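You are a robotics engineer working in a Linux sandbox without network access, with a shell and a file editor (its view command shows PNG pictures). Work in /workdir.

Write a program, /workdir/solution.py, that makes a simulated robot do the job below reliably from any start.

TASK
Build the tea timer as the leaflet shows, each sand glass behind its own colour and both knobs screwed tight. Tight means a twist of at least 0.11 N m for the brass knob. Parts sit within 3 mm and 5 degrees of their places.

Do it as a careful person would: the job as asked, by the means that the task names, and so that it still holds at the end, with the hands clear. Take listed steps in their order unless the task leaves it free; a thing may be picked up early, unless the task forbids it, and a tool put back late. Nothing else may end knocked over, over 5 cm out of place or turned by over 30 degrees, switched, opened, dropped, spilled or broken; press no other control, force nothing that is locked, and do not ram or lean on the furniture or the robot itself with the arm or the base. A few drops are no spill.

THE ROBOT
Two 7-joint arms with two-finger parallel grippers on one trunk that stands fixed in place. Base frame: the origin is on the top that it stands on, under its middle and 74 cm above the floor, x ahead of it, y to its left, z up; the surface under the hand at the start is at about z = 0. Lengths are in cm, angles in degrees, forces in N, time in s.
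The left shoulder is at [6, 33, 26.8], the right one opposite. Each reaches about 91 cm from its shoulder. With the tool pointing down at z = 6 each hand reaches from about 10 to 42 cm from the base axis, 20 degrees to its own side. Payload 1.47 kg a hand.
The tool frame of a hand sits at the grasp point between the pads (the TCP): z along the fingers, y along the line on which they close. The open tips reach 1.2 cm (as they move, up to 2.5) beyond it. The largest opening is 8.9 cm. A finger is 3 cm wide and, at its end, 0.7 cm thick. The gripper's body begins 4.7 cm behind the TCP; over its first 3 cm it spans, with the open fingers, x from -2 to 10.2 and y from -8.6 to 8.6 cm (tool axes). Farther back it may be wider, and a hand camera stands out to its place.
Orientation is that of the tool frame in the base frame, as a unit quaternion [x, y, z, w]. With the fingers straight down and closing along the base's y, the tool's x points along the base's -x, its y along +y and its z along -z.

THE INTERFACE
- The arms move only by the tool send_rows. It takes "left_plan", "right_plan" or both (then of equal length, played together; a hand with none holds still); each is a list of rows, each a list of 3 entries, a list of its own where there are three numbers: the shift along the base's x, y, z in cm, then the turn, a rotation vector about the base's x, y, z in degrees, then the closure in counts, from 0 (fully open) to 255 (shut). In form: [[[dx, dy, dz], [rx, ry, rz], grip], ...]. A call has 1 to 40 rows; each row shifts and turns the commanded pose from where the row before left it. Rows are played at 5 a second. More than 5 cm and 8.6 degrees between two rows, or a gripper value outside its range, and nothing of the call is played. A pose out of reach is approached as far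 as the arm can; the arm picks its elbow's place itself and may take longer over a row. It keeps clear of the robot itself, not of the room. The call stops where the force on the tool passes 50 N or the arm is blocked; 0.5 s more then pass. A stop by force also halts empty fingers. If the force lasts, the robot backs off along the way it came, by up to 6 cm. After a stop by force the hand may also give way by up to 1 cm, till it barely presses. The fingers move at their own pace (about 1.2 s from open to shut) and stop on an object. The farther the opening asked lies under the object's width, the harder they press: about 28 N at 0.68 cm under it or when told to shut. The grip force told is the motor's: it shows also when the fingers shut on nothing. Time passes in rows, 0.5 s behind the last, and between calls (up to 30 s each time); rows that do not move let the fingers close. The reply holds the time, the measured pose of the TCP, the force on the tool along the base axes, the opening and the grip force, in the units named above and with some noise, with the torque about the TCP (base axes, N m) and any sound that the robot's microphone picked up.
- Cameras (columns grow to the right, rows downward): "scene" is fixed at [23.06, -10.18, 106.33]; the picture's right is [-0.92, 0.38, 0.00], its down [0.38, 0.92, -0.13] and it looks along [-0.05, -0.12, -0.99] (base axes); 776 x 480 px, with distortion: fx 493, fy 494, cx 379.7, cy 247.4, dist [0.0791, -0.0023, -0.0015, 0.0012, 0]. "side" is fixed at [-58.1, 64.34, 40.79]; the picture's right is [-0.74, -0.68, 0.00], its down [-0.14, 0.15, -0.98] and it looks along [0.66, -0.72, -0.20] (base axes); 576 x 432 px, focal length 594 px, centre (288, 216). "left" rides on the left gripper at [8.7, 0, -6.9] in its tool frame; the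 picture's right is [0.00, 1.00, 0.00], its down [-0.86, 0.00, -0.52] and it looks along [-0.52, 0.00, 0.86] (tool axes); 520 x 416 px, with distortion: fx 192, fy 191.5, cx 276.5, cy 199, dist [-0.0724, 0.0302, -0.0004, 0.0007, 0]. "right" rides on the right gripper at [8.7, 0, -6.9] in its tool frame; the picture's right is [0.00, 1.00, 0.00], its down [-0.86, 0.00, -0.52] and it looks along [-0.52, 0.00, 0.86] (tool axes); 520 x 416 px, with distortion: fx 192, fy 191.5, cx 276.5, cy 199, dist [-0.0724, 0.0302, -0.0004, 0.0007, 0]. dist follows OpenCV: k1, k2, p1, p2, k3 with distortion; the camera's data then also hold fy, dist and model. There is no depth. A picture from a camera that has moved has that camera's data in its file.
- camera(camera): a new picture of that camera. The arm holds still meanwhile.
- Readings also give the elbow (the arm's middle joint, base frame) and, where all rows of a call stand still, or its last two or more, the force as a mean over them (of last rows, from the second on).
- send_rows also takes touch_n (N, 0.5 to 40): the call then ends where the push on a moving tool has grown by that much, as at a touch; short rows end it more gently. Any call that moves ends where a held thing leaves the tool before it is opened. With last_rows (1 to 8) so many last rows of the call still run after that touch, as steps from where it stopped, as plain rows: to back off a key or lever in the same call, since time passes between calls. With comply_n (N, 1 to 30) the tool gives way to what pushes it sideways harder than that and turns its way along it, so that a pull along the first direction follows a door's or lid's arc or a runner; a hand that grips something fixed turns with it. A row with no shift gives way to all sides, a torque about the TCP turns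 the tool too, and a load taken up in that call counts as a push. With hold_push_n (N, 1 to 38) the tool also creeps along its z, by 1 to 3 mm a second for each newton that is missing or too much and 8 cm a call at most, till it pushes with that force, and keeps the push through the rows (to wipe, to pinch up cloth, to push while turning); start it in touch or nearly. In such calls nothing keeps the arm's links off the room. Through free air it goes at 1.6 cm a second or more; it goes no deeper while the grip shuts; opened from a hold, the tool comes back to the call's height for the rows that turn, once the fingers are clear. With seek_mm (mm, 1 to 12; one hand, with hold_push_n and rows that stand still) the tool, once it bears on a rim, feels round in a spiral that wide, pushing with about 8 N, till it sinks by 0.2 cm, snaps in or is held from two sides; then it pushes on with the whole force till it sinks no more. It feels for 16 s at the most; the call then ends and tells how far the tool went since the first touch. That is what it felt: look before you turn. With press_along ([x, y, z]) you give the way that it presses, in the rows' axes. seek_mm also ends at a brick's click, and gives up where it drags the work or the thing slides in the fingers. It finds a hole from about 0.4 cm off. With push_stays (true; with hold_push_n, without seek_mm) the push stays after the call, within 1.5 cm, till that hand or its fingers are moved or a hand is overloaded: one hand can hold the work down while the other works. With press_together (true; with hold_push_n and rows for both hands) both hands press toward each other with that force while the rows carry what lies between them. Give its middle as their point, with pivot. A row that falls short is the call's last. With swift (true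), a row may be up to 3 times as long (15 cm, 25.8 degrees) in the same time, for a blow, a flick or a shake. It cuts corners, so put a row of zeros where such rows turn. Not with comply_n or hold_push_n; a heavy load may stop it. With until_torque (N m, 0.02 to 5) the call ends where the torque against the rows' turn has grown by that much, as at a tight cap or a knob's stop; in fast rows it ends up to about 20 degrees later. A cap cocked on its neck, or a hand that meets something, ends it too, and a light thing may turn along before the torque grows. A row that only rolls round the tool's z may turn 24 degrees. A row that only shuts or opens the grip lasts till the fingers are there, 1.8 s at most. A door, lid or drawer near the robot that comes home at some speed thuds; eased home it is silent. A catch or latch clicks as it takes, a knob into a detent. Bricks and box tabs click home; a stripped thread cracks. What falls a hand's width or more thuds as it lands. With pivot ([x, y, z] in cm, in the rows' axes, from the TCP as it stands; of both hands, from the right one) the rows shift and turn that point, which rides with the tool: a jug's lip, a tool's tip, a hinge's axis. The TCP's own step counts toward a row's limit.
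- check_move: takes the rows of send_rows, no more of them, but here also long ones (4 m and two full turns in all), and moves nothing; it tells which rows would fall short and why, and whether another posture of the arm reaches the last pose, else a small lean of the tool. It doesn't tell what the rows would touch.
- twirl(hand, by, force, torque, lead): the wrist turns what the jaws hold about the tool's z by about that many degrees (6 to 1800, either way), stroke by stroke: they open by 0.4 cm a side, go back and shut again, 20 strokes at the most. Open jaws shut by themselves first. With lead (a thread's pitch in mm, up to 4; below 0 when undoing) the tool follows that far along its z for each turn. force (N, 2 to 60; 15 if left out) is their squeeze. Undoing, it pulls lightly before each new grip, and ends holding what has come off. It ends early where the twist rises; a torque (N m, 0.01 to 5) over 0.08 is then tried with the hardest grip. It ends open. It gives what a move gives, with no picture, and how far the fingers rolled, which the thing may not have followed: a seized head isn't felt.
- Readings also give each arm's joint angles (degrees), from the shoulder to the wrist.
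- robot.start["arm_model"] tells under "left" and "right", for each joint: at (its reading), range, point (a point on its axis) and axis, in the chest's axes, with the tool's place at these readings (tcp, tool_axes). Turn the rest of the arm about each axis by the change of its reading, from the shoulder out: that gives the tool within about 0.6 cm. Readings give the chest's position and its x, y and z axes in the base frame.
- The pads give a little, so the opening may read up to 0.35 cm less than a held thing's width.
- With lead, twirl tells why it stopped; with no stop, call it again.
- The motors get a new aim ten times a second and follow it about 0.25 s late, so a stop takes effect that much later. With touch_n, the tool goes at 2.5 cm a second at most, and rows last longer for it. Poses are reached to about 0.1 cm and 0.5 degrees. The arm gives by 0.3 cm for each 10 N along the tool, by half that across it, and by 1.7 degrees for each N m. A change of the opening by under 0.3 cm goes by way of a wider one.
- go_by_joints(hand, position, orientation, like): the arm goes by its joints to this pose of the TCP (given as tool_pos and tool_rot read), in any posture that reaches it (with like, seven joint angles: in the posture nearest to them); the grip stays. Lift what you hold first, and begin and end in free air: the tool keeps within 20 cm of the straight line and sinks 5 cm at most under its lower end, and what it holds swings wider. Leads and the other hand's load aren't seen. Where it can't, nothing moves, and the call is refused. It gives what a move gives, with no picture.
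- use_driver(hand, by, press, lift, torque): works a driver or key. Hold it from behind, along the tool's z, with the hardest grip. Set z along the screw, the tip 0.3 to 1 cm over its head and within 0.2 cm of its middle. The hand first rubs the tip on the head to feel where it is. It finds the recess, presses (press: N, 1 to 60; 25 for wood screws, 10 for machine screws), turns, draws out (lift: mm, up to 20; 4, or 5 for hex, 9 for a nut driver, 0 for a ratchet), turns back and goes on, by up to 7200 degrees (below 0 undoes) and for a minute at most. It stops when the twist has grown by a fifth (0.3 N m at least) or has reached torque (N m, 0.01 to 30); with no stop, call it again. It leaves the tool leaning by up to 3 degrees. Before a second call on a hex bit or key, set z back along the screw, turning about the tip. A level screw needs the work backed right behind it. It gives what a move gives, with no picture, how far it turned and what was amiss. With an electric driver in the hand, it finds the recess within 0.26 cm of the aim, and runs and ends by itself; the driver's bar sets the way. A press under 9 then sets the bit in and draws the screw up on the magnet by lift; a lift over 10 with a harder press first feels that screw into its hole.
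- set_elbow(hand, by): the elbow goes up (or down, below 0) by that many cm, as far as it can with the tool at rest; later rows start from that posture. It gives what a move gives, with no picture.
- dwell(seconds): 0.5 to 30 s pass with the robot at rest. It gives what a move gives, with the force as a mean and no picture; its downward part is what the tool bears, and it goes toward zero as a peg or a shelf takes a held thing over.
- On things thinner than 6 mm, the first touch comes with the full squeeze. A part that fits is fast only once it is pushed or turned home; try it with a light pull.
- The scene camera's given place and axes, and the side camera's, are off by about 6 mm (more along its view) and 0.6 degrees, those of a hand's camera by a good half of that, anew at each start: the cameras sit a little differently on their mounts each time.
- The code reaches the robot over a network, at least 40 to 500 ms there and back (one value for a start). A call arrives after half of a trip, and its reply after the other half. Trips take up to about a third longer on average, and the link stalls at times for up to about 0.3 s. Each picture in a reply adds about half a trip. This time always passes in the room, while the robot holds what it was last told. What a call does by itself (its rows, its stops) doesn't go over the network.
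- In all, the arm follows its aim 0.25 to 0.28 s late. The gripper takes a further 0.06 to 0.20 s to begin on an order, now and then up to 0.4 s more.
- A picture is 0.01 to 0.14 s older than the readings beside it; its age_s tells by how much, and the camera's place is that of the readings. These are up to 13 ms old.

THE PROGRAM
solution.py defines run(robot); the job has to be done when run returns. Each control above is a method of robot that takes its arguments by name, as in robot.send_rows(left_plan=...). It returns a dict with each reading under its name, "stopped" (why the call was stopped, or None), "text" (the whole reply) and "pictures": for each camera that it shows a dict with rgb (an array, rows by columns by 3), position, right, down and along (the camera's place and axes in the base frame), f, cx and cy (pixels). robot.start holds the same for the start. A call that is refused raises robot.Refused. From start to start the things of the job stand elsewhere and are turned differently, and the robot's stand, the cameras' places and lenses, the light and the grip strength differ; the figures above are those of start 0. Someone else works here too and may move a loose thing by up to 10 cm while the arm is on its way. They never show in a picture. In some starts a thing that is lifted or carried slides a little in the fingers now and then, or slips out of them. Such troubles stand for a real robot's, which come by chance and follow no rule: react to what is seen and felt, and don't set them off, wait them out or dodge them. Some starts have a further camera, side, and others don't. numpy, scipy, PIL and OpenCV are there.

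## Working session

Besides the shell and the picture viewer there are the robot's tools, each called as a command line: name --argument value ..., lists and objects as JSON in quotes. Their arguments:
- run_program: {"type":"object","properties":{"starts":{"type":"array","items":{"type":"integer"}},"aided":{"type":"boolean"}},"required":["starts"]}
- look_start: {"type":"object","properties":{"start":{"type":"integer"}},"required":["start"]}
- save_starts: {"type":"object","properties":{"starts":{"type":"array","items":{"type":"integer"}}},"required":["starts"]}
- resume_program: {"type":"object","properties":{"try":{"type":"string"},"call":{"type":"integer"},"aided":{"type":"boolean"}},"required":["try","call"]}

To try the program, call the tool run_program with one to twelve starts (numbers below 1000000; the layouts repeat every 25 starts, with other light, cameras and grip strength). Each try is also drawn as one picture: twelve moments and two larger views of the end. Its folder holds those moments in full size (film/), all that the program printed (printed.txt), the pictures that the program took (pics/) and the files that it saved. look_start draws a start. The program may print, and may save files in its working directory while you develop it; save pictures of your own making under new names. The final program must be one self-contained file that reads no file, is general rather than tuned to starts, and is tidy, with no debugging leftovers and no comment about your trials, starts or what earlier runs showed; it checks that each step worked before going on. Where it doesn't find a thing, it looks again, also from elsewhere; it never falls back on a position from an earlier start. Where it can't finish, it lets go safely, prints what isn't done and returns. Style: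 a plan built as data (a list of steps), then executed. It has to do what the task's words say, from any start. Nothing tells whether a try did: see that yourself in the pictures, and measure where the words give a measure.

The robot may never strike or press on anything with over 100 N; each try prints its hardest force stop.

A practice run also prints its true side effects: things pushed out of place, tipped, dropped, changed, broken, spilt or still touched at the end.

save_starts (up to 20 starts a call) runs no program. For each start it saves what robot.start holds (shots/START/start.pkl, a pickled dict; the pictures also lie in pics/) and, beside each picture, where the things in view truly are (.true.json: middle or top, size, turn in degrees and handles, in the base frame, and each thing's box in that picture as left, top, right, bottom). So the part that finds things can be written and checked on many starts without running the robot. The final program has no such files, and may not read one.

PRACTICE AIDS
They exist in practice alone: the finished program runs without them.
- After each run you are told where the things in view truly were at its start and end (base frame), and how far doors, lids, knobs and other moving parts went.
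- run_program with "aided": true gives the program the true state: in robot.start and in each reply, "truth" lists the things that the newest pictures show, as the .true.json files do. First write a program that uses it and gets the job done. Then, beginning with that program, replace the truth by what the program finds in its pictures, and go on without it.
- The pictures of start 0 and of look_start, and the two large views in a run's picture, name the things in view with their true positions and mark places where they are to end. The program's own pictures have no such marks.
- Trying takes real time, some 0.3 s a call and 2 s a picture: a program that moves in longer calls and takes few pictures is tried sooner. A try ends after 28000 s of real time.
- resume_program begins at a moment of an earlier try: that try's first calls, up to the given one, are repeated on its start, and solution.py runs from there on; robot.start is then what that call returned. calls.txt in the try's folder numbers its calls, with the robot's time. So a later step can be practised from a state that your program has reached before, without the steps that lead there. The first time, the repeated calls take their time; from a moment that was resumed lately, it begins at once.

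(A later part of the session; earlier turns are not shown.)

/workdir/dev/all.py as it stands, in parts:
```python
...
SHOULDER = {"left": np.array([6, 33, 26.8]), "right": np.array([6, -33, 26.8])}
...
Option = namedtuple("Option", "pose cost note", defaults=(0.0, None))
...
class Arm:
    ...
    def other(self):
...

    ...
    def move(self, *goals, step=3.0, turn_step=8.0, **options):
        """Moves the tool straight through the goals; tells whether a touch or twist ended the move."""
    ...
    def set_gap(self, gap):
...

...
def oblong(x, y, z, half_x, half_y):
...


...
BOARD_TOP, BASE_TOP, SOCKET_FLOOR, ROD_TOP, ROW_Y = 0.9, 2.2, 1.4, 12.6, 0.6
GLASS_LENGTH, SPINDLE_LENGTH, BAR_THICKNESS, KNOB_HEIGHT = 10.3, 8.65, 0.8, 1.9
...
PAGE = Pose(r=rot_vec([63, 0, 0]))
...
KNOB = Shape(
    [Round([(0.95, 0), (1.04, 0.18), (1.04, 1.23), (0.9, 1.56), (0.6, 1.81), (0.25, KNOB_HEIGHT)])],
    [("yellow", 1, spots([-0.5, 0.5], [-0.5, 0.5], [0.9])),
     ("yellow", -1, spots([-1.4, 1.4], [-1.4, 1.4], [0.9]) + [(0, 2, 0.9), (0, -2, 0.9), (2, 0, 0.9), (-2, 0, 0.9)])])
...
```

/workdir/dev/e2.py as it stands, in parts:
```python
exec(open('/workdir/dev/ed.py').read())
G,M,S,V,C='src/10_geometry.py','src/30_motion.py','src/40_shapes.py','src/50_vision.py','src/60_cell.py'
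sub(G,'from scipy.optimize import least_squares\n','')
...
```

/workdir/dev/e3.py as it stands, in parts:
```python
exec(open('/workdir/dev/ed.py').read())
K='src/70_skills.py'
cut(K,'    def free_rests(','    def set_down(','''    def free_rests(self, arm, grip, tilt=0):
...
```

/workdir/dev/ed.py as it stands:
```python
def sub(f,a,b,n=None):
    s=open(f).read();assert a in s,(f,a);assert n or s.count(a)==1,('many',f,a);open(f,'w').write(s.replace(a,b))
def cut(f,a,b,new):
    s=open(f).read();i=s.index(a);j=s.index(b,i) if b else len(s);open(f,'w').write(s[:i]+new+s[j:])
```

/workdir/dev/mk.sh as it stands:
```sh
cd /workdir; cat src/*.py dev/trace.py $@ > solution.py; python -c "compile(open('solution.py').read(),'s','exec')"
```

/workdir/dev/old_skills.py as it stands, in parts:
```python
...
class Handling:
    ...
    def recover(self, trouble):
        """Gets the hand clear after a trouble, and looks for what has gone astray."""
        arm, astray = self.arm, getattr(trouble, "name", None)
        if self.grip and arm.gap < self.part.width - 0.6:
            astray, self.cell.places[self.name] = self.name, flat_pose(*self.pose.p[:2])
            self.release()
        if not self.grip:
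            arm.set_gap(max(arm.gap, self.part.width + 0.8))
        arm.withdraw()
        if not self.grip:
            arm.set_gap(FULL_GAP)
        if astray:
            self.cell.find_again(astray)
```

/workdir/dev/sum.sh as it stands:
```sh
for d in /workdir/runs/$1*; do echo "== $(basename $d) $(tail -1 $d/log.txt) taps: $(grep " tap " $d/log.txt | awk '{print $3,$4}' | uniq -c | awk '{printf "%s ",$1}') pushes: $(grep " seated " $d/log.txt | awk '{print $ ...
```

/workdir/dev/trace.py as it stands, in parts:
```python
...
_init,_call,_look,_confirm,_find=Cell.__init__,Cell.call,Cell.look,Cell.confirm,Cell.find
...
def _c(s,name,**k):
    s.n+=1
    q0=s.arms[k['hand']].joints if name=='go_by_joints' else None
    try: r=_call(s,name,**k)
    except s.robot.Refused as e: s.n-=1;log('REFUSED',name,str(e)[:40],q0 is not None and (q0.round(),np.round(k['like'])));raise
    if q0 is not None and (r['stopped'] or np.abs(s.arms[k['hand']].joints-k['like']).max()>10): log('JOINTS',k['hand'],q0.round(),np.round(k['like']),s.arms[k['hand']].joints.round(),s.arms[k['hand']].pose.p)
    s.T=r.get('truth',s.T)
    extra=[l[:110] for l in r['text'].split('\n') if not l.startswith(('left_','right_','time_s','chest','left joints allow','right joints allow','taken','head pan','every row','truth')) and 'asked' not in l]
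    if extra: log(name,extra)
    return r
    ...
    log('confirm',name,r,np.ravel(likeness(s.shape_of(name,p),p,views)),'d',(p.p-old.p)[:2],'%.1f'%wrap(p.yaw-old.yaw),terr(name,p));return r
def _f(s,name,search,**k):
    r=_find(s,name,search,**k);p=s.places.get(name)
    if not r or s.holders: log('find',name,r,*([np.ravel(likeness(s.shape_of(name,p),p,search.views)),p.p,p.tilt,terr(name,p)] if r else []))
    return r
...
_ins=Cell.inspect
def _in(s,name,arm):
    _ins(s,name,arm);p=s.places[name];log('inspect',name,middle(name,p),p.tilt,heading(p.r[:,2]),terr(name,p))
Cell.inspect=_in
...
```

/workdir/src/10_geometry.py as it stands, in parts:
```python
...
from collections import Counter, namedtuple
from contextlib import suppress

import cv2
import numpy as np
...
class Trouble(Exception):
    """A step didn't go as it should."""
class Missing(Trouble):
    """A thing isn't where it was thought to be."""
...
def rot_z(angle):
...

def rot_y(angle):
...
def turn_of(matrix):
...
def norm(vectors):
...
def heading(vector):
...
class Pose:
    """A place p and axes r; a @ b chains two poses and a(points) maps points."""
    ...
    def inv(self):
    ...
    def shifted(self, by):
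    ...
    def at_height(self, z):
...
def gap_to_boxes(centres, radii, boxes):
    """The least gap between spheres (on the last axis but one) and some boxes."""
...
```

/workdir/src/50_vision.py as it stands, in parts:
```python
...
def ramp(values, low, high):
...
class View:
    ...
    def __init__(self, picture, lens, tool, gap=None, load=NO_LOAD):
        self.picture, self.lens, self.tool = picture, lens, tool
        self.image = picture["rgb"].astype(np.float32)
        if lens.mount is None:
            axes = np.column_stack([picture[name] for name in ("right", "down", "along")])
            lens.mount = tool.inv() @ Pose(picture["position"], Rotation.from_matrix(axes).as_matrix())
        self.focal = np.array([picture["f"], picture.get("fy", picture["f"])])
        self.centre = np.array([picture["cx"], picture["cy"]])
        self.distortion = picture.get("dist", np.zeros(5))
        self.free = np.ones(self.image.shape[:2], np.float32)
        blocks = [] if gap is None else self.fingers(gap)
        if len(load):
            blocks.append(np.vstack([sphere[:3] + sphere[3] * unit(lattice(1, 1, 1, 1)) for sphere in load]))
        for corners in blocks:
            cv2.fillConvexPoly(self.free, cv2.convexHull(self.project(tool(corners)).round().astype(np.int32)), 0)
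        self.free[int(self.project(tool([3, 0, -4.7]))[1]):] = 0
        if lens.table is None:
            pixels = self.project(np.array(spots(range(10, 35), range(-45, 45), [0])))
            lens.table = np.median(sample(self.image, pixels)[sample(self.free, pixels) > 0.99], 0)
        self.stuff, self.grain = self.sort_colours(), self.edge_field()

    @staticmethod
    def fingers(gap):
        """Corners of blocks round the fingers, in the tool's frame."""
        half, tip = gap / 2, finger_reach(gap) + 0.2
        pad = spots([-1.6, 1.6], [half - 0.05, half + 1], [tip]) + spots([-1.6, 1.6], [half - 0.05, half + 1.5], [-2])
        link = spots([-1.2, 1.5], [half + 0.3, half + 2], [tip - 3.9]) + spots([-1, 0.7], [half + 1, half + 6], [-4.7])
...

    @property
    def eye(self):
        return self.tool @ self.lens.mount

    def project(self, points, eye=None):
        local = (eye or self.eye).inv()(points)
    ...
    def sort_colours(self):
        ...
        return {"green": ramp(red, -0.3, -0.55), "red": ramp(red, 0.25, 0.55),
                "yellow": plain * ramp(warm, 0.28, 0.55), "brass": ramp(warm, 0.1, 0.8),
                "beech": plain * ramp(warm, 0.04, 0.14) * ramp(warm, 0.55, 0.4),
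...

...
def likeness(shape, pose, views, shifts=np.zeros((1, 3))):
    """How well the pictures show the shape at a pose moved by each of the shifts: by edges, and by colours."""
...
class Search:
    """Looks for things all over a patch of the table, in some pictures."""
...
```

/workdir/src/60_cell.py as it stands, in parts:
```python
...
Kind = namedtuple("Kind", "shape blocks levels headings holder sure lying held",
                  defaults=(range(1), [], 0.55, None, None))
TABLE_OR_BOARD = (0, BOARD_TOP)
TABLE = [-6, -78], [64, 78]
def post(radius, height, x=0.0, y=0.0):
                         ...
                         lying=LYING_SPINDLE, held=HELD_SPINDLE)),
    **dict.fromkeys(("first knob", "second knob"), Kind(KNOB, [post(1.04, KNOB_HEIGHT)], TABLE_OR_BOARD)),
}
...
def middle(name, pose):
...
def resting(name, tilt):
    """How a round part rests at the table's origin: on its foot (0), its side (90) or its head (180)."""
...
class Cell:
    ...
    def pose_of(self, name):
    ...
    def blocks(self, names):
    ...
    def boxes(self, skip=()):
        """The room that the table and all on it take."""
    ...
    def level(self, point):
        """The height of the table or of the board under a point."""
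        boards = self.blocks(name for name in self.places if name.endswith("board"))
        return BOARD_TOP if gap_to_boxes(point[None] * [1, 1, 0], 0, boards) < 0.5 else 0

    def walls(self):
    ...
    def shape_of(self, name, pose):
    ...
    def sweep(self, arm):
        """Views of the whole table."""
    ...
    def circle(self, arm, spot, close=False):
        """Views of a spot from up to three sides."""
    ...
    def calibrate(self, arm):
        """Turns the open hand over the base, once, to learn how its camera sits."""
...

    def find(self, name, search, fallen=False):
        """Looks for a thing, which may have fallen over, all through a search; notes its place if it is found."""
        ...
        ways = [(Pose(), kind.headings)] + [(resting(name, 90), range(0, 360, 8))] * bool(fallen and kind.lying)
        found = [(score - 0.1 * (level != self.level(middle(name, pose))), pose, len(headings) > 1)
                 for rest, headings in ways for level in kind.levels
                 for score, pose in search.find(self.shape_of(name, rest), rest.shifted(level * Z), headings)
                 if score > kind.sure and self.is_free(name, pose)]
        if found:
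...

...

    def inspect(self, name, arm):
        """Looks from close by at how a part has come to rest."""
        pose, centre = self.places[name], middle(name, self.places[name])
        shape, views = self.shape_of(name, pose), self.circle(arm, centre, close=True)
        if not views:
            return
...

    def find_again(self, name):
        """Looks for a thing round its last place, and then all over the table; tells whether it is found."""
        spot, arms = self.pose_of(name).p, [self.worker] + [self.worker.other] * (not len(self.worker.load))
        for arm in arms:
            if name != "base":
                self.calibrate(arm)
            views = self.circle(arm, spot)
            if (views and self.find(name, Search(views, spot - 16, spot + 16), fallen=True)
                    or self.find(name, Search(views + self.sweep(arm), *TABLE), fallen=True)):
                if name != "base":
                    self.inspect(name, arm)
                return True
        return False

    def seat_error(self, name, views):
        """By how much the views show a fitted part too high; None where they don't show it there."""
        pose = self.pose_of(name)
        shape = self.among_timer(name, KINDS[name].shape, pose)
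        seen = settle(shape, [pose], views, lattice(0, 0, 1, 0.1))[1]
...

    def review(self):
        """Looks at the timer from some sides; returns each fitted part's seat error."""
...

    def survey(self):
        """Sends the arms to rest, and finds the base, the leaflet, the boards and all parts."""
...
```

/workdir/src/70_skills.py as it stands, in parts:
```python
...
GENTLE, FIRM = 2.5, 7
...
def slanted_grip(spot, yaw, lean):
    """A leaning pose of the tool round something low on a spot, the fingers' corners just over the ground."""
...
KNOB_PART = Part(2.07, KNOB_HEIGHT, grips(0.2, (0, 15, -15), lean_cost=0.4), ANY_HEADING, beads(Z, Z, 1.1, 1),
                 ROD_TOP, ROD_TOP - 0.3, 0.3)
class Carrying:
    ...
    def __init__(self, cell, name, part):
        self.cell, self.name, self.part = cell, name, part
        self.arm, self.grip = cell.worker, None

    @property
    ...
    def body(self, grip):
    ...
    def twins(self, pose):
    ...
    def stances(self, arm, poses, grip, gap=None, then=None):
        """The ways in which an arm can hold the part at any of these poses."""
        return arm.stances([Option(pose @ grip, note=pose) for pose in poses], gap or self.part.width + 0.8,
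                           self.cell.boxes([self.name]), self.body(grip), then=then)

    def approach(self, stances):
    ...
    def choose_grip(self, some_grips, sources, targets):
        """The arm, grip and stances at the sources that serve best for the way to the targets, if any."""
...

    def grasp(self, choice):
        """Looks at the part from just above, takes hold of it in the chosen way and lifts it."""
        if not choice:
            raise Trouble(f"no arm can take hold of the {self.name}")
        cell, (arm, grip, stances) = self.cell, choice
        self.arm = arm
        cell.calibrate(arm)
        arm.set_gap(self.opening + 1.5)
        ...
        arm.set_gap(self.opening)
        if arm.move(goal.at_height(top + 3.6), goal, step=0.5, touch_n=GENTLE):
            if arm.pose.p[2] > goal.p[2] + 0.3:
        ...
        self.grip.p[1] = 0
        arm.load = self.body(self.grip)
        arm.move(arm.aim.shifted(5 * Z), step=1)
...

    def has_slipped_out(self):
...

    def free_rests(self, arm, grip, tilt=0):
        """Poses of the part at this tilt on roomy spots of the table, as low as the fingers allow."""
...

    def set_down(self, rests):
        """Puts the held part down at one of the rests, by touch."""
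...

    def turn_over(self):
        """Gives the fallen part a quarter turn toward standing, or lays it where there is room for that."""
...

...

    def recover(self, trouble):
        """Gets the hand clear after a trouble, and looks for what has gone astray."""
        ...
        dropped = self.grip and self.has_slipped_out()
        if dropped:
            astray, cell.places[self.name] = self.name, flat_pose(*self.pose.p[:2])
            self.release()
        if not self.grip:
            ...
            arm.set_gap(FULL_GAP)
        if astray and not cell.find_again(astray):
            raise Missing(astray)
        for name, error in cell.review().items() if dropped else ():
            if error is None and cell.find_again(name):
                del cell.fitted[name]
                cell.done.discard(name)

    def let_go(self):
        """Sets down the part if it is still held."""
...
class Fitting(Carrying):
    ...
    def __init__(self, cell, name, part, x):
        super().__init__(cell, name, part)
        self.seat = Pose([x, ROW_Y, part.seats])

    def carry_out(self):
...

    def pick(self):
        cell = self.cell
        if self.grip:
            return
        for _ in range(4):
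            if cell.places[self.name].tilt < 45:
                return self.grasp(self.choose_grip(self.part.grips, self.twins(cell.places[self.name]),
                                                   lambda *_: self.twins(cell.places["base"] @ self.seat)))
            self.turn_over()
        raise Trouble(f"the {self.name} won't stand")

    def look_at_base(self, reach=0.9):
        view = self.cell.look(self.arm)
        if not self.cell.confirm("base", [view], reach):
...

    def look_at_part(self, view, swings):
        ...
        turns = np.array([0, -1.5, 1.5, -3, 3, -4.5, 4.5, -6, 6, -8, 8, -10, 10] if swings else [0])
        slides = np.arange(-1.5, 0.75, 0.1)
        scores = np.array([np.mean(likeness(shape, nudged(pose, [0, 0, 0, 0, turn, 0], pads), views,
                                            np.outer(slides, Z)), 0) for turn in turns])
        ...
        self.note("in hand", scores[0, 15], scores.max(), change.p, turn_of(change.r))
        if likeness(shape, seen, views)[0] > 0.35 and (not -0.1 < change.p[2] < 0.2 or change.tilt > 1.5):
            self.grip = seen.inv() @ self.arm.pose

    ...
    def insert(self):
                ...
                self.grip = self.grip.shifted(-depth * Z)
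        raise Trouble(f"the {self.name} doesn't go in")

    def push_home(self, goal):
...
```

```bash
cd /workdir && python - <<'E'
exec(open('dev/ed.py').read())
f='src/70_skills.py'
sub(f,'''        self.arm, self.grip = cell.worker, None
''','''        self.arm, self.grip, self.first_grip = cell.worker, None, None
        self.blocked = []    # poses of the tool at which taking hold has failed
''')
sub(f,'''        return arm.stances([Option(pose @ grip, note=pose) for pose in poses], gap or self.part.width + 0.8,
                           self.cell.boxes([self.name]), self.body(grip), then=then)
''','''        options = [Option(pose @ grip, 20 * sum(map((pose @ grip).is_near, self.blocked)), pose) for pose in poses]
        return arm.stances(options, gap or self.part.width + 0.8, self.cell.boxes([self.name]), self.body(grip),
                           then=then)
''')
sub('src/10_geometry.py','''    @property
    def yaw(self):''','''    def is_near(self, other):
        return norm(self.p - other.p) < 1 and norm(turn_of(self.r @ other.r.T)) < 22

    @property
    def yaw(self):''')
cut(f,'''        if arm.move(goal.at_height(top + 3.6), goal''','''        arm.load = self.body(self.grip)''','''        self.blocked.append(goal)
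        if arm.move(goal.at_height(top + 3.6), goal, step=0.5, touch_n=GENTLE):
            if arm.pose.p[2] > goal.p[2] + 0.3:
                raise Missing(self.name)
            arm.move(arm.aim.shifted(0.15 * Z))
        arm.set_gap(0)
        if self.has_slipped_out() or arm.gap > self.part.width + 0.2:
            raise Missing(self.name)
        self.blocked.pop()
        in_hand = arm.pose.inv() @ cell.places[self.name]
        in_hand.p[1] = grip.inv().p[1]
        self.grip = self.first_grip = in_hand.inv()
''')
cut(f,'''    def turn_over(self):''','''    def recover(self''','''    def rearrange(self):
        """Gives a fallen part a quarter turn toward standing, or else moves the part to where there is room."""
        cell, pose = self.cell, self.cell.places[self.name]
        tilt = 90 * round(pose.tilt / 90)
        if tilt == 90:
            pose = Pose(pose.p, rot_z(heading(pose.r[:, 2])) @ rot_y(pose.tilt))
        sources = [pose] if tilt == 90 else self.twins(pose)
        ways = [(self.turning_grips(pose), tilt - 90)] * (tilt > 0) + [(self.edge_grips(pose), tilt)]
        for some_grips, next_tilt in ways:
            rests = partial(self.handy_rests, tilt=next_tilt)
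            if choice := self.choose_grip(some_grips, sources, rests):
                self.grasp(*choice)
                self.set_down(rests(self.arm, self.grip))
                return cell.find_again(self.name)
        raise Trouble(f"no arm can take hold of the {self.name}")

    def low_grip(self, pose, turn, lean, offset=0.0):
        """A grip near the head of a part that is low on the ground, turned from the way that the head points."""
        spot = pose(max(self.part.height - 2.4, 0.75) * Z)
        spot[2] = self.cell.level(spot) if self.part is KNOB_PART else max(spot[2] - self.part.width / 2, 0)
        yaw = heading(pose.r[:, 1]) - 90 + turn
        return pose.inv() @ slanted_grip(spot + rot_z(yaw) @ (offset * X), yaw, lean)

    def turning_grips(self, pose):
        """Grips with the hand leaning to the side of the part's head, the camera above or below it."""
        return [(i + turn / 90, self.low_grip(pose, turn, lean if turn else -lean))
                for i, lean in enumerate((45, 55, 35, 62)) for turn in (0, 180)]

    def edge_grips(self, pose):
        """Grips for a part in a tight spot, some of them with the fingers' edges only."""
        turns = range(0, 360, 90 if self.part is KNOB_PART and 45 < pose.tilt < 135 else 180)
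        return [(3 * abs(offset) + abs(lean) / 15 + turn % 180 / 20, self.low_grip(pose, turn, lean, offset))
                for turn in turns for lean in (0, 20, -20, 40, -40) for offset in (0, 1, -1)]

    def handy_rests(self, arm, grip, tilt):
        """Free rests; of those on the part's side, only the ones from which it can best be stood up."""
        rests = self.free_rests(arm, grip, tilt)
        if tilt != 90:
            return rests
        next_grip = self.turning_grips(resting(self.name, 90))[0][1]
        return [stance.option.note for stance in self.stances(arm, rests, next_grip)[:12]]

''')
sub(f,'''    def grasp(self, choice):
        """Looks at the part from just above, takes hold of it in the chosen way and lifts it."""
        if not choice:
            raise Trouble(f"no arm can take hold of the {self.name}")
        cell, (arm, grip, stances) = self.cell, choice
        self.arm = arm
''','''    def grasp(self, arm, grip, stances):
        """Looks at the part from just above, takes hold of it in the chosen way and lifts it."""
        cell, self.arm = self.cell, arm
''')
cut(f,'''    def pick(self):''','''    def look_at_base(''','''    def pick(self):
        """Takes the part up, after standing it up or getting it out of a tight spot if need be."""
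        cell = self.cell
        for _ in range(5):
            if self.grip:
                return
            pose, seats = cell.places[self.name], self.twins(cell.places["base"] @ self.seat)
            if pose.tilt < 45 and (choice := self.choose_grip(self.part.grips, self.twins(pose), lambda *_: seats)):
                return self.grasp(*choice)
            self.rearrange()
        raise Trouble(f"the {self.name} won't stand")

''')
sub(f,'''        if astray and not cell.find_again(astray):
            raise Missing(astray)
        for name, error in cell.review().items() if dropped else ():
            if error is None and cell.find_again(name):
                del cell.fitted[name]
                cell.done.discard(name)
''','''        if astray:
            cell.find_again(astray)
        for name in [name for name, error in cell.review().items() if error is None] if dropped else ():
            with suppress(Missing):
                cell.find_again(name)
                del cell.fitted[name]
                cell.done.discard(name)
''')
sub(f,'''        slides = np.arange(-1.5, 0.75, 0.1)
''','''        highest = (self.arm.pose @ self.first_grip.inv()).p[2] - pose.p[2] + 0.15
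        slides = np.arange(-1.5, max(highest, 0.05), 0.1)
''')
sub(f,'''        if likeness(shape, seen, views)[0] > 0.35 and (not -0.1 < change.p[2] < 0.2 or change.tilt > 1.5):
''','''        has_moved = not -0.1 < change.p[2] < 0.2 or change.tilt > 1.5
        if has_moved and change.p[2] < highest and likeness(shape, seen, views)[0] > 0.35:
''')
sub(f,'''        raise Trouble(f"the {self.name} doesn't go in")
''','''        self.misses += 1
        if self.misses % 2 == 0:
            self.let_go()
            self.cell.find_again(self.name)
        raise Trouble(f"the {self.name} doesn't go in")
''')
sub(f,'''        self.seat = Pose([x, ROW_Y, part.seats])
''','''        self.seat, self.misses = Pose([x, ROW_Y, part.seats]), 0
''')
sub(f,"def free_rests(self, arm, grip, tilt=0):","def free_rests(self, arm, grip, tilt):")
sub('src/10_geometry.py','from contextlib import suppress\n','from contextlib import suppress\nfrom functools import partial\n')
f='src/50_vision.py'
sub(f,', "brass": ramp(warm, 0.1, 0.8),',',')
sub(f,'''        for corners in blocks:
            cv2.fillConvexPoly(self.free, cv2.convexHull(self.project(tool(corners)).round().astype(np.int32)), 0)
''','''        for corners in blocks:
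            self.leave_out(tool(corners))
''')
sub(f,'''    @property
    def eye(self):''','''    def leave_out(self, points):
        """Gives up the patch of the picture that some points enclose."""
        cv2.fillConvexPoly(self.free, cv2.convexHull(self.project(points).round().astype(np.int32)), 0)
        return self

    @property
    def eye(self):''')
f='src/60_cell.py'
cut(f,'''    def find_again(self''','''    def seat_error(''','''    def find_again(self, name):
        """Looks for a thing round its last place, and then all over the table."""
        spot, page = self.pose_of(name).p, (self.places["leaflet"] @ PAGE)(oblong(0, 15.5, 0, 21, 14.2)[0])
        arms, views = [self.worker] + [self.worker.other] * (not len(self.worker.load)), []
        for arm, near in [(arm, near) for arm in arms for near in (True, False)]:
            if name != "base":
                self.calibrate(arm)
            seen = [view.leave_out(page) for view in (self.circle(arm, spot) if near else self.sweep(arm))]
            views += seen
            if seen and self.find(name, Search(seen, spot - 16, spot + 16) if near else Search(views, *TABLE), True):
                break
        else:
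            if not (views and self.find(name, Search(views, *TABLE), True, doubt=0.12)):
                raise Missing(name)
        if name != "base":
            self.inspect(name)

''')
sub(f,"def find(self, name, search, fallen=False):","def find(self, name, search, fallen=False, doubt=0.0):")
sub(f,"if score > kind.sure and","if score > kind.sure - doubt and")
sub(f,'''    def inspect(self, name, arm):''','''    def inspect(self, name):''')
sub(f,'''        shape, views = self.shape_of(name, pose), self.circle(arm, centre, close=True)
''','''        arm = min(self.arms.values(), key=lambda arm: 10 * (arm is not self.worker)
                  + abs(norm((centre - SHOULDER[arm.hand])[:2]) - 37))
        self.calibrate(arm)
        shape, views = self.shape_of(name, pose), self.circle(arm, centre, close=True)
''')
sub(f,'''        """The height of the table or of the board under a point."""
        boards = self.blocks(name for name in self.places if name.endswith("board"))
        return BOARD_TOP if gap_to_boxes(point[None] * [1, 1, 0], 0, boards) < 0.5 else 0
''','''        """The height of the table, the board or the base under a point."""
        slabs = [self.blocks([name])[0] for name in self.places if name.endswith(("board", "base"))]
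        return max((2 * b.half[2] for b in slabs if gap_to_boxes(point[None] * [1, 1, 0], 0, [b]) < 0.5), default=0)
''')
sub(f,"Kind(KNOB, [post(1.04, KNOB_HEIGHT)], TABLE_OR_BOARD)),","Kind(KNOB, [post(1.04, KNOB_HEIGHT)], (*TABLE_OR_BOARD, BASE_TOP))),")
f='dev/trace.py'
sub(f,'''def _in(s,name,arm):
    _ins(s,name,arm)''','''def _in(s,name):
    _ins(s,name)''')
sub(f,'''def _f(s,name,search,**k):
    r=_find(s,name,search,**k)''','''def _f(s,name,search,*a,**k):
    r=_find(s,name,search,*a,**k)''')
sub(f,"'every row','truth'))","'every row','truth','stops so far'))")
E
grep -n "turn_over\|find_again" src/*.py; sh dev/mk.sh
```

```text
src/60_cell.py:222:    def find_again(self, name):
src/70_skills.py:176:                return cell.find_again(self.name)
src/70_skills.py:219:            cell.find_again(astray)
src/70_skills.py:222:                cell.find_again(name)
src/70_skills.py:353:            self.cell.find_again(self.name)
```

```bash
cd /workdir && python - <<'E'
exec(open('dev/ed.py').read())
f='src/70_skills.py'
sub(f,'''        for name in [name for name, error in cell.review().items() if error is None] if dropped else ():
            with suppress(Missing):
                cell.find_again(name)
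                del cell.fitted[name]
                cell.done.discard(name)
''','''        if dropped:
            cell.review_after_fall()
''')
f='src/60_cell.py'
sub(f,'''    def survey(self):''','''    def review_after_fall(self):
        """Looks whether a fall has knocked fitted parts off the timer; those are no longer done."""
        for name in [name for name, error in self.review().items() if error is None]:
            self.places[name] = seat = self.pose_of(name)
            with suppress(Missing):
                self.find_again(name)
            if norm(self.places[name].p - seat.p) > 2:
                del self.fitted[name]
                self.done.discard(name)

    def survey(self):''')
sub(f,"found = [(score - 0.1 * (level != self.level(middle(name, pose))), pose, len(headings) > 1)","found = [(score - 0.1 * (self.level(middle(name, pose)) in {*kind.levels} - {level}), pose, len(headings) > 1)")
E
sh dev/mk.sh
```

```text
(no output)
```

run_program --starts '[190,191,192,193,194,196,198,199,177,188]' --aided true

```text
start 190: the program ran to its end; ended at 865 s after 578 calls; force stops 0; side effects: none; picture: runs/031_start190/film.png
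truly, at the start (base frame, cm): timer base middle [20.7, -15.8, 6.3], turned 148.0 degrees; green sand glass middle [21.3, 0.4, 6.0], turned -178.0 degrees; red sand glass middle [29.1, 6.2, 6.0], turned -178.0 degrees; yellow sand glass middle [20.9, 11.4, 6.0], turned -178.0 degrees; top bar middle [20.6, -47.9, 2.5], turned -59.0 degrees; spindle middle [27.8, -36.6, 5.2], turned -149.0 degrees; spindle middle [34.0, -46.9, 5.2], turned -149.0 degrees; brass knob middle [27.1, -27.1, 1.0], turned -134.0 degrees; brass knob middle [28.0, -47.6, 1.9], turned -149.0 degrees; tea timer leaflet middle [53.2, -6.1, 13.3], turned -96.0 degrees; spindle board middle [25.7, -44.9, 1.5], turned -59.0 degrees; sand glass board middle [24.6, 6.0, 0.9], turned -88.0 degrees
truly, at the end (base frame, cm): timer base middle [21.7, -15.2, 6.3], turned 142.0 degrees; green sand glass middle [24.5, -18.1, 6.5], turned -111.0 degrees; red sand glass middle [21.4, -15.7, 6.5], turned 85.0 degrees; yellow sand glass middle [18.2, -13.2, 6.5], turned 115.0 degrees; top bar middle [21.3, -15.7, 11.2], turned -38.0 degrees; spindle middle [27.5, -20.5, 6.5], turned -95.0 degrees; spindle middle [15.1, -10.9, 6.5], turned -129.0 degrees; brass knob middle [27.6, -20.5, 12.6], turned -141.0 degrees; brass knob middle [12.5, -48.2, 1.0], turned -112.0 degrees; sand glass board middle [24.6, 6.0, 0.9], turned -88.0 degrees; tea timer leaflet middle [53.2, -6.1, 13.3], turned -96.0 degrees; spindle board middle [25.7, -44.9, 1.5], turned -59.0 degrees

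start 191: the program ran to its end; ended at 906 s after 522 calls; force stops 0; side effects: none; picture: runs/031_start191/film.png
truly, at the start (base frame, cm): timer base middle [21.3, -17.0, 6.3], turned 162.0 degrees; green sand glass middle [20.2, 1.7, 6.0], turned -175.0 degrees; red sand glass middle [27.6, 7.9, 6.0], turned -175.0 degrees; yellow sand glass middle [19.1, 12.6, 6.0], turned -175.0 degrees; top bar middle [20.0, -41.6, 2.5], turned -108.0 degrees; spindle middle [33.3, -39.7, 5.2], turned 162.0 degrees; spindle middle [29.5, -51.1, 5.2], turned 162.0 degrees; brass knob middle [21.6, -26.9, 1.0], turned 142.0 degrees; brass knob middle [25.1, -47.0, 1.9], turned 162.0 degrees; tea timer leaflet middle [51.6, -25.0, 13.3], turned -85.0 degrees; sand glass board middle [23.1, 7.5, 0.9], turned -85.0 degrees; spindle board middle [25.7, -43.5, 1.5], turned -108.0 degrees
truly, at the end (base frame, cm): timer base middle [21.3, -16.7, 6.3], turned 163.0 degrees; green sand glass middle [25.0, -18.4, 6.5], turned 94.0 degrees; red sand glass middle [21.2, -17.2, 6.5], turned 139.0 degrees; yellow sand glass middle [17.4, -16.0, 6.5], turned -117.0 degrees; top bar middle [21.2, -17.2, 11.2], turned -17.0 degrees; spindle middle [28.8, -19.5, 6.5], turned -113.0 degrees; spindle middle [13.6, -14.9, 6.5], turned -134.0 degrees; brass knob middle [28.7, -19.6, 12.6], turned -147.0 degrees; brass knob middle [13.6, -15.0, 12.6], turned -123.0 degrees; spindle board middle [25.7, -43.5, 1.5], turned -108.0 degrees
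The last look doesn't show the green glass in its place.
The last look doesn't show the red glass in its place.
All steps are done.

start 192: the program ran to its end; ended at 890 s after 538 calls; force stops 0; side effects: none; picture: runs/031_start192/film.png
truly, at the start (base frame, cm): timer base middle [29.2, -20.3, 6.3], turned 152.0 degrees; green sand glass middle [17.9, 5.2, 6.0], turned 150.0 degrees; red sand glass middle [27.6, 6.0, 6.0], turned 150.0 degrees; yellow sand glass middle [23.4, 14.7, 6.0], turned 150.0 degrees; top bar middle [21.6, -44.3, 2.5], turned -86.0 degrees; spindle middle [33.2, -37.5, 5.2], turned -176.0 degrees; spindle middle [34.0, -49.5, 5.2], turned -176.0 degrees; brass knob middle [27.8, -40.4, 1.9], turned -176.0 degrees; brass knob middle [26.8, -53.4, 1.9], turned -45.0 degrees; tea timer leaflet middle [54.5, -19.9, 13.3], turned -86.0 degrees; sand glass board middle [23.7, 8.2, 0.9], turned -120.0 degrees
truly, at the end (base frame, cm): timer base middle [29.3, -20.4, 6.3], turned 150.0 degrees; green sand glass middle [32.4, -22.9, 6.5], turned 108.0 degrees; red sand glass middle [28.9, -20.9, 6.5], turned 105.0 degrees; yellow sand glass middle [25.6, -19.0, 6.5], turned 144.0 degrees; top bar middle [29.0, -21.0, 11.2], turned -30.0 degrees; spindle middle [35.8, -24.9, 6.5], turned -164.0 degrees; spindle middle [22.2, -17.0, 6.5], turned -116.0 degrees; brass knob middle [35.8, -24.9, 12.6], turned -178.0 degrees; brass knob middle [22.1, -17.0, 12.6], turned 7.0 degrees; spindle board middle [27.6, -43.9, 1.5], turned -86.0 degrees
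The last look doesn't show the green glass in its place.
The last look doesn't show the red glass in its place.
The last look doesn't show the yellow glass in its place.
All steps are done.

start 193: the program ran to its end; ended at 953 s after 730 calls; force stops 0; side effects: none; picture: runs/031_start193/film.png
truly, at the start (base frame, cm): timer base middle [21.2, 1.9, 6.3], turned -103.0 degrees; green sand glass middle [18.9, 22.9, 6.0], turned 152.0 degrees; red sand glass middle [28.6, 23.9, 6.0], turned 152.0 degrees; yellow sand glass middle [24.1, 32.5, 6.0], turned 152.0 degrees; top bar middle [19.6, -24.0, 2.5], turned -90.0 degrees; spindle middle [31.5, -17.9, 5.2], turned -180.0 degrees; spindle middle [31.6, -29.9, 5.2], turned -180.0 degrees; brass knob middle [26.8, -15.0, 1.9], turned 119.0 degrees; brass knob middle [26.1, -27.4, 1.9], turned -180.0 degrees; tea timer leaflet middle [49.6, -5.5, 13.3], turned -93.0 degrees; spindle board middle [25.6, -23.9, 1.5], turned -90.0 degrees; sand glass board middle [24.6, 26.0, 0.9], turned -118.0 degrees
truly, at the end (base frame, cm): timer base middle [21.2, 1.9, 6.3], turned -103.0 degrees; green sand glass middle [22.6, 5.7, 6.5], turned 78.0 degrees; red sand glass middle [21.7, 1.8, 6.5], turned 94.0 degrees; yellow sand glass middle [20.8, -2.1, 6.5], turned 64.0 degrees; top bar middle [21.7, 1.8, 11.3], turned -103.0 degrees; spindle middle [23.5, 9.4, 6.5], turned -129.0 degrees; spindle middle [20.0, -6.0, 6.5], turned -103.0 degrees; brass knob middle [20.4, -16.2, 1.9], turned 117.0 degrees; brass knob middle [26.0, -27.4, 1.9], turned -179.0 degrees; spindle board middle [25.5, -23.9, 1.5], turned -89.0 degrees
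Stopped: the first knob isn't where it should be.
Not done: first knob, second knob.

start 194: the program ran to its end; ended at 1072 s after 526 calls; force stops 0; side effects: none; picture: runs/031_start194/film.png
truly, at the start (base frame, cm): timer base middle [20.0, 4.0, 6.3], turned -149.0 degrees; green sand glass middle [20.9, 22.3, 6.0], turned 174.0 degrees; red sand glass middle [29.5, 26.9, 6.0], turned 174.0 degrees; yellow sand glass middle [22.1, 33.2, 6.0], turned 174.0 degrees; top bar middle [21.3, -21.2, 2.5], turned -107.0 degrees; spindle middle [34.6, -19.1, 5.2], turned 163.0 degrees; spindle middle [31.0, -30.5, 5.2], turned 163.0 degrees; brass knob middle [29.1, -18.4, 1.9], turned 59.0 degrees; brass knob middle [29.0, -24.4, 1.9], turned 80.0 degrees; tea timer leaflet middle [54.8, -3.3, 13.3], turned -93.0 degrees; spindle board middle [27.1, -23.0, 1.5], turned -107.0 degrees; sand glass board middle [25.0, 27.4, 0.9], turned -96.0 degrees
truly, at the end (base frame, cm): timer base middle [20.1, 3.8, 6.3], turned -148.0 degrees; green sand glass middle [23.8, 5.4, 6.5], turned 116.0 degrees; red sand glass middle [20.5, 3.2, 6.5], turned 101.0 degrees; yellow sand glass middle [17.1, 1.2, 6.5], turned -170.0 degrees; top bar middle [20.5, 3.3, 11.2], turned -149.0 degrees; spindle middle [27.1, 7.4, 6.5], turned -152.0 degrees; spindle middle [13.7, -0.9, 6.5], turned 179.0 degrees; brass knob middle [27.2, 7.4, 12.6], turned 178.0 degrees; brass knob middle [13.7, -0.9, 12.6], turned 100.0 degrees; tea timer leaflet middle [54.8, -3.3, 13.3], turned -93.0 degrees; spindle board middle [27.1, -23.0, 1.5], turned -107.0 degrees; sand glass board middle [25.0, 27.4, 0.9], turned -96.0 degrees

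start 196: the program ran to its end; ended at 889 s after 524 calls; force stops 0; side effects: none; picture: runs/031_start196/film.png
truly, at the start (base frame, cm): timer base middle [23.4, -19.7, 6.3], turned -14.0 degrees; green sand glass middle [22.6, 3.2, 6.0], turned 170.0 degrees; red sand glass middle [31.4, 7.3, 6.0], turned 170.0 degrees; yellow sand glass middle [24.4, 14.0, 6.0], turned 170.0 degrees; top bar middle [22.3, -47.0, 2.5], turned -78.0 degrees; spindle middle [32.9, -38.7, 5.2], turned -168.0 degrees; spindle middle [35.3, -50.4, 5.2], turned -168.0 degrees; brass knob middle [25.9, -41.2, 1.9], turned 149.0 degrees; brass knob middle [29.4, -49.1, 1.9], turned -168.0 degrees; tea timer leaflet middle [55.1, -25.8, 13.3], turned -94.0 degrees; sand glass board middle [26.9, 8.0, 0.9], turned -100.0 degrees
truly, at the end (base frame, cm): timer base middle [23.2, -20.0, 6.3], turned -14.0 degrees; green sand glass middle [19.5, -18.4, 6.5], turned 82.0 degrees; red sand glass middle [23.4, -19.4, 6.5], turned -174.0 degrees; yellow sand glass middle [27.2, -20.4, 6.5], turned 126.0 degrees; top bar middle [23.4, -19.4, 11.2], turned -14.0 degrees; spindle middle [15.7, -17.5, 6.5], turned -179.0 degrees; spindle middle [31.0, -21.4, 6.5], turned -153.0 degrees; brass knob middle [15.7, -17.4, 12.6], turned -94.0 degrees; brass knob middle [31.0, -21.3, 12.6], turned -75.0 degrees; tea timer leaflet middle [55.1, -25.8, 13.3], turned -94.0 degrees; spindle board middle [28.2, -45.8, 1.5], turned -78.0 degrees; sand glass board middle [26.9, 8.0, 0.9], turned -100.0 degrees

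start 198: the program ran to its end; ended at 907 s after 525 calls; force stops 0; side effects: none; picture: runs/031_start198/film.png
truly, at the start (base frame, cm): timer base middle [21.1, -17.6, 6.3], turned -47.0 degrees; green sand glass middle [20.3, 2.9, 6.0], turned 180.0 degrees; red sand glass middle [28.4, 8.4, 6.0], turned 180.0 degrees; yellow sand glass middle [20.4, 13.9, 6.0], turned 180.0 degrees; top bar middle [20.2, -40.4, 2.5], turned -90.0 degrees; spindle middle [32.1, -34.4, 5.2], turned -180.0 degrees; spindle middle [32.2, -46.4, 5.2], turned -180.0 degrees; brass knob middle [26.7, -36.9, 1.9], turned -180.0 degrees; brass knob middle [26.2, -53.4, 1.0], turned -5.0 degrees; tea timer leaflet middle [50.7, -17.5, 13.3], turned -100.0 degrees; sand glass board middle [23.9, 8.4, 0.9], turned -90.0 degrees
truly, at the end (base frame, cm): timer base middle [21.1, -17.6, 6.3], turned -49.0 degrees; green sand glass middle [19.0, -14.2, 6.5], turned 116.0 degrees; red sand glass middle [21.6, -17.2, 6.5], turned 131.0 degrees; yellow sand glass middle [24.2, -20.2, 6.5], turned 88.0 degrees; top bar middle [21.6, -17.2, 11.2], turned -49.0 degrees; spindle middle [16.4, -11.2, 6.5], turned -159.0 degrees; spindle middle [26.9, -23.1, 6.5], turned 84.0 degrees; brass knob middle [16.4, -11.3, 12.6], turned -47.0 degrees; brass knob middle [26.8, -23.1, 12.6], turned -50.0 degrees; tea timer leaflet middle [50.7, -17.5, 13.3], turned -100.0 degrees; spindle board middle [26.1, -40.4, 1.5], turned -90.0 degrees; sand glass board middle [23.9, 8.4, 0.9], turned -90.0 degrees

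start 199: the program ran to its end; ended at 1006 s after 548 calls; force stops 0; side effects: none; picture: runs/031_start199/film.png
truly, at the start (base frame, cm): timer base middle [19.8, -3.6, 6.3], turned -91.0 degrees; green sand glass middle [26.2, 15.4, 6.0], turned 161.0 degrees; red sand glass middle [35.5, 18.1, 6.0], turned 161.0 degrees; yellow sand glass middle [29.7, 25.9, 6.0], turned 161.0 degrees; top bar middle [25.0, -26.5, 2.5], turned -90.0 degrees; spindle middle [37.0, -20.5, 5.2], turned -180.0 degrees; spindle middle [37.0, -32.5, 5.2], turned -180.0 degrees; brass knob middle [29.6, -21.2, 1.9], turned -56.0 degrees; brass knob middle [30.2, -42.3, 1.0], turned -56.0 degrees; tea timer leaflet middle [55.2, 9.1, 13.3], turned -84.0 degrees; sand glass board middle [31.3, 19.5, 0.9], turned -109.0 degrees; spindle board middle [31.0, -26.5, 1.5], turned -90.0 degrees
truly, at the end (base frame, cm): timer base middle [19.4, -3.4, 6.3], turned -94.0 degrees; green sand glass middle [20.3, 0.5, 6.5], turned 172.0 degrees; red sand glass middle [20.0, -3.5, 6.5], turned 157.0 degrees; yellow sand glass middle [19.7, -7.4, 6.5], turned -173.0 degrees; top bar middle [20.0, -3.4, 11.2], turned -94.0 degrees; spindle middle [19.4, -11.4, 6.5], turned -152.0 degrees; spindle middle [20.6, 4.5, 6.5], turned -124.0 degrees; brass knob middle [19.4, -11.4, 12.6], turned 73.0 degrees; brass knob middle [20.6, 4.4, 12.6], turned -58.0 degrees; sand glass board middle [31.3, 19.5, 0.9], turned -109.0 degrees; tea timer leaflet middle [55.2, 9.1, 13.3], turned -84.0 degrees; spindle board middle [31.0, -26.5, 1.5], turned -90.0 degrees

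start 177: the program ran to its end; ended at 742 s after 431 calls; force stops 0; side effects: none; picture: runs/031_start177/film.png
truly, at the start (base frame, cm): timer base middle [20.3, 21.7, 6.3], turned 82.0 degrees; green sand glass middle [11.4, 44.2, 6.0], turned 176.0 degrees; red sand glass middle [19.8, 49.1, 6.0], turned 176.0 degrees; yellow sand glass middle [12.2, 55.1, 6.0], turned 176.0 degrees; top bar middle [10.0, -1.5, 2.5], turned -90.0 degrees; spindle middle [22.0, 4.5, 5.2], turned 180.0 degrees; spindle middle [22.0, -7.5, 5.2], turned 180.0 degrees; brass knob middle [16.5, 2.0, 1.9], turned 180.0 degrees; brass knob middle [14.3, -15.1, 1.0], turned -159.0 degrees; tea timer leaflet middle [38.9, 27.9, 13.3], turned -90.0 degrees; sand glass board middle [15.3, 49.4, 0.9], turned -94.0 degrees
truly, at the end (base frame, cm): timer base middle [20.3, 21.7, 6.3], turned 82.0 degrees; green sand glass middle [19.2, 17.8, 6.5], turned 123.0 degrees; red sand glass middle [19.7, 21.7, 6.5], turned 93.0 degrees; yellow sand glass middle [-5.9, 38.7, 1.1], turned 149.0 degrees; top bar middle [10.0, -1.5, 2.5], turned -90.0 degrees; spindle middle [22.0, 4.5, 5.2], turned 180.0 degrees; spindle middle [22.0, -7.5, 5.2], turned 180.0 degrees; brass knob middle [16.5, 2.0, 1.9], turned 180.0 degrees; brass knob middle [14.3, -15.1, 1.0], turned -159.0 degrees; sand glass board middle [15.3, 49.4, 0.9], turned -94.0 degrees; tea timer leaflet middle [38.9, 27.9, 13.3], turned -90.0 degrees
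Stopped: no arm can take hold of the yellow glass.
Not done: yellow glass, first spindle, second spindle, top bar, first knob, second knob.

start 188: the program ran to its end; ended at 717 s after 467 calls; force stops 0; side effects: none; picture: runs/031_start188/film.png
truly, at the start (base frame, cm): timer base middle [17.3, -13.3, 6.3], turned 89.0 degrees; green sand glass middle [18.1, 5.2, 6.0], turned -172.0 degrees; red sand glass middle [25.3, 11.8, 6.0], turned -172.0 degrees; yellow sand glass middle [16.6, 16.1, 6.0], turned -172.0 degrees; top bar middle [18.0, -38.7, 2.5], turned -94.0 degrees; spindle middle [30.4, -33.5, 5.2], turned 176.0 degrees; spindle middle [29.6, -45.5, 5.2], turned 176.0 degrees; brass knob middle [23.5, -37.4, 1.9], turned 6.0 degrees; brass knob middle [24.1, -45.6, 1.9], turned 146.0 degrees; tea timer leaflet middle [49.5, -23.6, 13.3], turned -90.0 degrees; sand glass board middle [20.8, 11.1, 0.9], turned -82.0 degrees
truly, at the end (base frame, cm): timer base middle [17.3, -13.2, 6.3], turned 89.0 degrees; green sand glass middle [16.7, -17.2, 6.5], turned 157.0 degrees; red sand glass middle [16.7, -13.2, 6.5], turned -116.0 degrees; yellow sand glass middle [16.8, -9.3, 6.5], turned 129.0 degrees; top bar middle [16.7, -13.2, 11.3], turned 89.0 degrees; spindle middle [16.7, -21.2, 6.5], turned -164.0 degrees; spindle middle [16.8, -5.3, 6.5], turned -81.0 degrees; brass knob middle [18.1, -42.5, 1.9], turned -12.0 degrees; brass knob middle [24.0, -45.6, 1.9], turned 146.0 degrees; spindle board middle [24.0, -39.1, 1.5], turned -94.0 degrees
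Stopped: no arm can take hold of the first knob.
Not done: first knob, second knob.
```

```bash
cd /workdir; sh dev/sum.sh 031
```

```text
== 031_start177 431 742s end taps: 3 1 1  pushes: 1 1 1 
35 53s find small board False
72 105s find small board False
86 142s find small board False
169 301s TROUBLE the yellow glass isn't where it should be
184 319s find yellow glass True [0.48 0.8 ] [12.25 55.16  0.  ] 0.00 T-est [-0.05 -0.06  0.85] tilt 0
208 349s truth [([12.2, 55.1, 6.0], 0)]
255 421s TROUBLE the yellow glass isn't where it should be
267 437s find yellow glass True [0.38 0.94] [19.19 23.63  0.9 ] 0.00 T-est [0.71 1.07 0.55] tilt 14
291 472s truth [([19.9, 24.7, 6.6], 14)]
301 486s TROUBLE the yellow glass isn't where it should be
316 506s find yellow glass True [0.37 0.75] [19.18 24.25  0.9 ] 0.00 T-est [0.42 0.55 0.55] tilt 14
340 540s truth [([19.6, 24.8, 6.6], 14)]
== 031_start188 466 717s end taps: 1 1 2 24 1 1  pushes: 1 1 1 2 14 3 
205 317s TROUBLE the first spindle doesn't go in
209 321s truth [([21.9, -14.2, 26.2], 1), ([29.6, -45.5, 5.2], 0)]
407 603s TROUBLE the first knob isn't where it should be
422 622s find first knob True [0.85 0.93] [ 18.05 -42.6    0.9 ] 0.00 T-est [0.05 0.1  0.05] tilt 0
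446 656s truth [([18.1, -42.5, 1.9], 0), ([24.0, -45.6, 1.9], 0)]
446 656s TROUBLE no arm can take hold of the first knob
452 670s truth [([18.1, -42.5, 1.9], 0), ([24.0, -45.6, 1.9], 0)]
452 670s TROUBLE no arm can take hold of the first knob
455 679s truth [([18.1, -42.5, 1.9], 0), ([24.0, -45.6, 1.9], 0)]
455 679s TROUBLE no arm can take hold of the first knob
458 688s truth [([18.1, -42.5, 1.9], 0), ([24.0, -45.6, 1.9], 0)]
458 688s TROUBLE no arm can take hold of the first knob
== 031_start190 575 865s end taps: 1 1 2 1 1 12 2  pushes: 1 1 1 1 1 7 
338 466s TROUBLE the first knob isn't where it should be
353 485s find first knob True [0.9  0.95] [ 27.06 -27.1    0.  ] 0.00 T-est [ 0.04 -0.    0.05] tilt 0
377 513s truth [([27.1, -27.1, 1.0], 0), ([28.0, -47.6, 1.9], 0)]
522 799s send_rows ['heard: thud', 'stopped in row 2 (right hand): the held thing left the tool; the commanded pose is now the measured one']
522 799s TROUBLE the right arm's move ended early: stopped in row 2 (right hand): the held thing left the tool; the commanded pose is now the measured
537 813s find second knob True [0.87 0.92] [ 12.46 -48.12   0.  ] 0.00 T-est [ 0.04 -0.08  0.05] tilt 0
575 865s truth [([27.6, -20.5, 12.6], 0), ([12.5, -48.2, 1.0], 0)]
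575 865s EXC ^^^^^^^^^^^^^^^^^
== 031_start191 519 906s end taps: 1 1 2 1 1 1 6 2  pushes: 1 1 1 6 2 1 
517 900s PRINT The last look doesn't show the green glass in its place.
517 900s PRINT The last look doesn't show the red glass in its place.
519 906s PRINT All steps are done.
== 031_start192 538 890s end taps: 1 1 1 4 1 3 2 3  pushes: 1 1 1 1 1 1 
367 578s TROUBLE the second knob isn't where it should be
382 596s find second knob True [0.82 0.74] [ 28.65 -47.34   0.9 ] 0.00 T-est [0.05 0.04 0.05] tilt 0
406 622s truth [([35.9, -25.0, 12.6], 0), ([28.7, -47.3, 1.9], 0)]
536 884s PRINT The last look doesn't show the green glass in its place.
536 884s PRINT The last look doesn't show the red glass in its place.
536 884s PRINT The last look doesn't show the yellow glass in its place.
538 890s PRINT All steps are done.
== 031_start193 730 953s end taps: 1 1 1 1 1 7  pushes: 1 1 1 1 1 26 
334 444s TROUBLE the top bar doesn't go all the way down
338 448s truth [([21.8, 1.8, 28.2], 2)]
412 536s TROUBLE the first knob isn't where it should be
427 552s find first knob True [0.78 0.9 ] [ 20.57 -16.22   0.9 ] 0.00 T-est [-0.07  0.02  0.05] tilt 0
451 579s truth [([20.5, -16.2, 1.9], 0), ([26.1, -27.4, 1.9], 0)]
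463 600s TROUBLE the first knob isn't where it should be
478 616s find first knob True [0.68 0.8 ] [ 20.61 -16.4    0.9 ] 0.00 T-est [-0.21  0.2   0.05] tilt 0
502 643s truth [([20.4, -16.2, 1.9], 0), ([26.0, -27.4, 1.9], 0)]
514 667s TROUBLE the first knob isn't where it should be
529 684s find first knob True [0.73 0.84] [ 20.53 -16.35   0.9 ] 0.00 T-est [-0.13  0.15  0.05] tilt 0
553 711s truth [([20.4, -16.2, 1.9], 0), ([26.0, -27.4, 1.9], 0)]
566 735s TROUBLE the first knob isn't where it should be
== 031_start194 526 1072s end taps: 1 1 2 1 1 1 2 1  pushes: 1 1 1 1 1 1 
39 61s find small board False
526 1072s EXC ^^^^^^^^^^^^^^^^^
== 031_start196 523 888s end taps: 2 1 1 1 1 1 7 1  pushes: 1 1 1 3 2 2 
523 888s EXC ion.py", line 920, in fit
== 031_start198 521 907s end taps: 1 2 1 2 1 4 3 7  pushes: 1 1 1 2 2 1 
521 907s EXC ^^^^^^^^^^^^^^^^^
== 031_start199 548 1006s end taps: 1 1 3 2 1 1 1 3  pushes: 1 1 1 1 1 3 
389 678s TROUBLE the second knob isn't where it should be
404 696s find second knob True [0.83 0.91] [ 29.61 -21.17   0.9 ] 0.00 T-est [-0.01 -0.03  0.05] tilt 0
428 728s truth [([29.6, -21.2, 1.9], 0), ([20.6, 4.4, 12.6], 0)]
548 1006s EXC ion.py", line 920, in fit
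```

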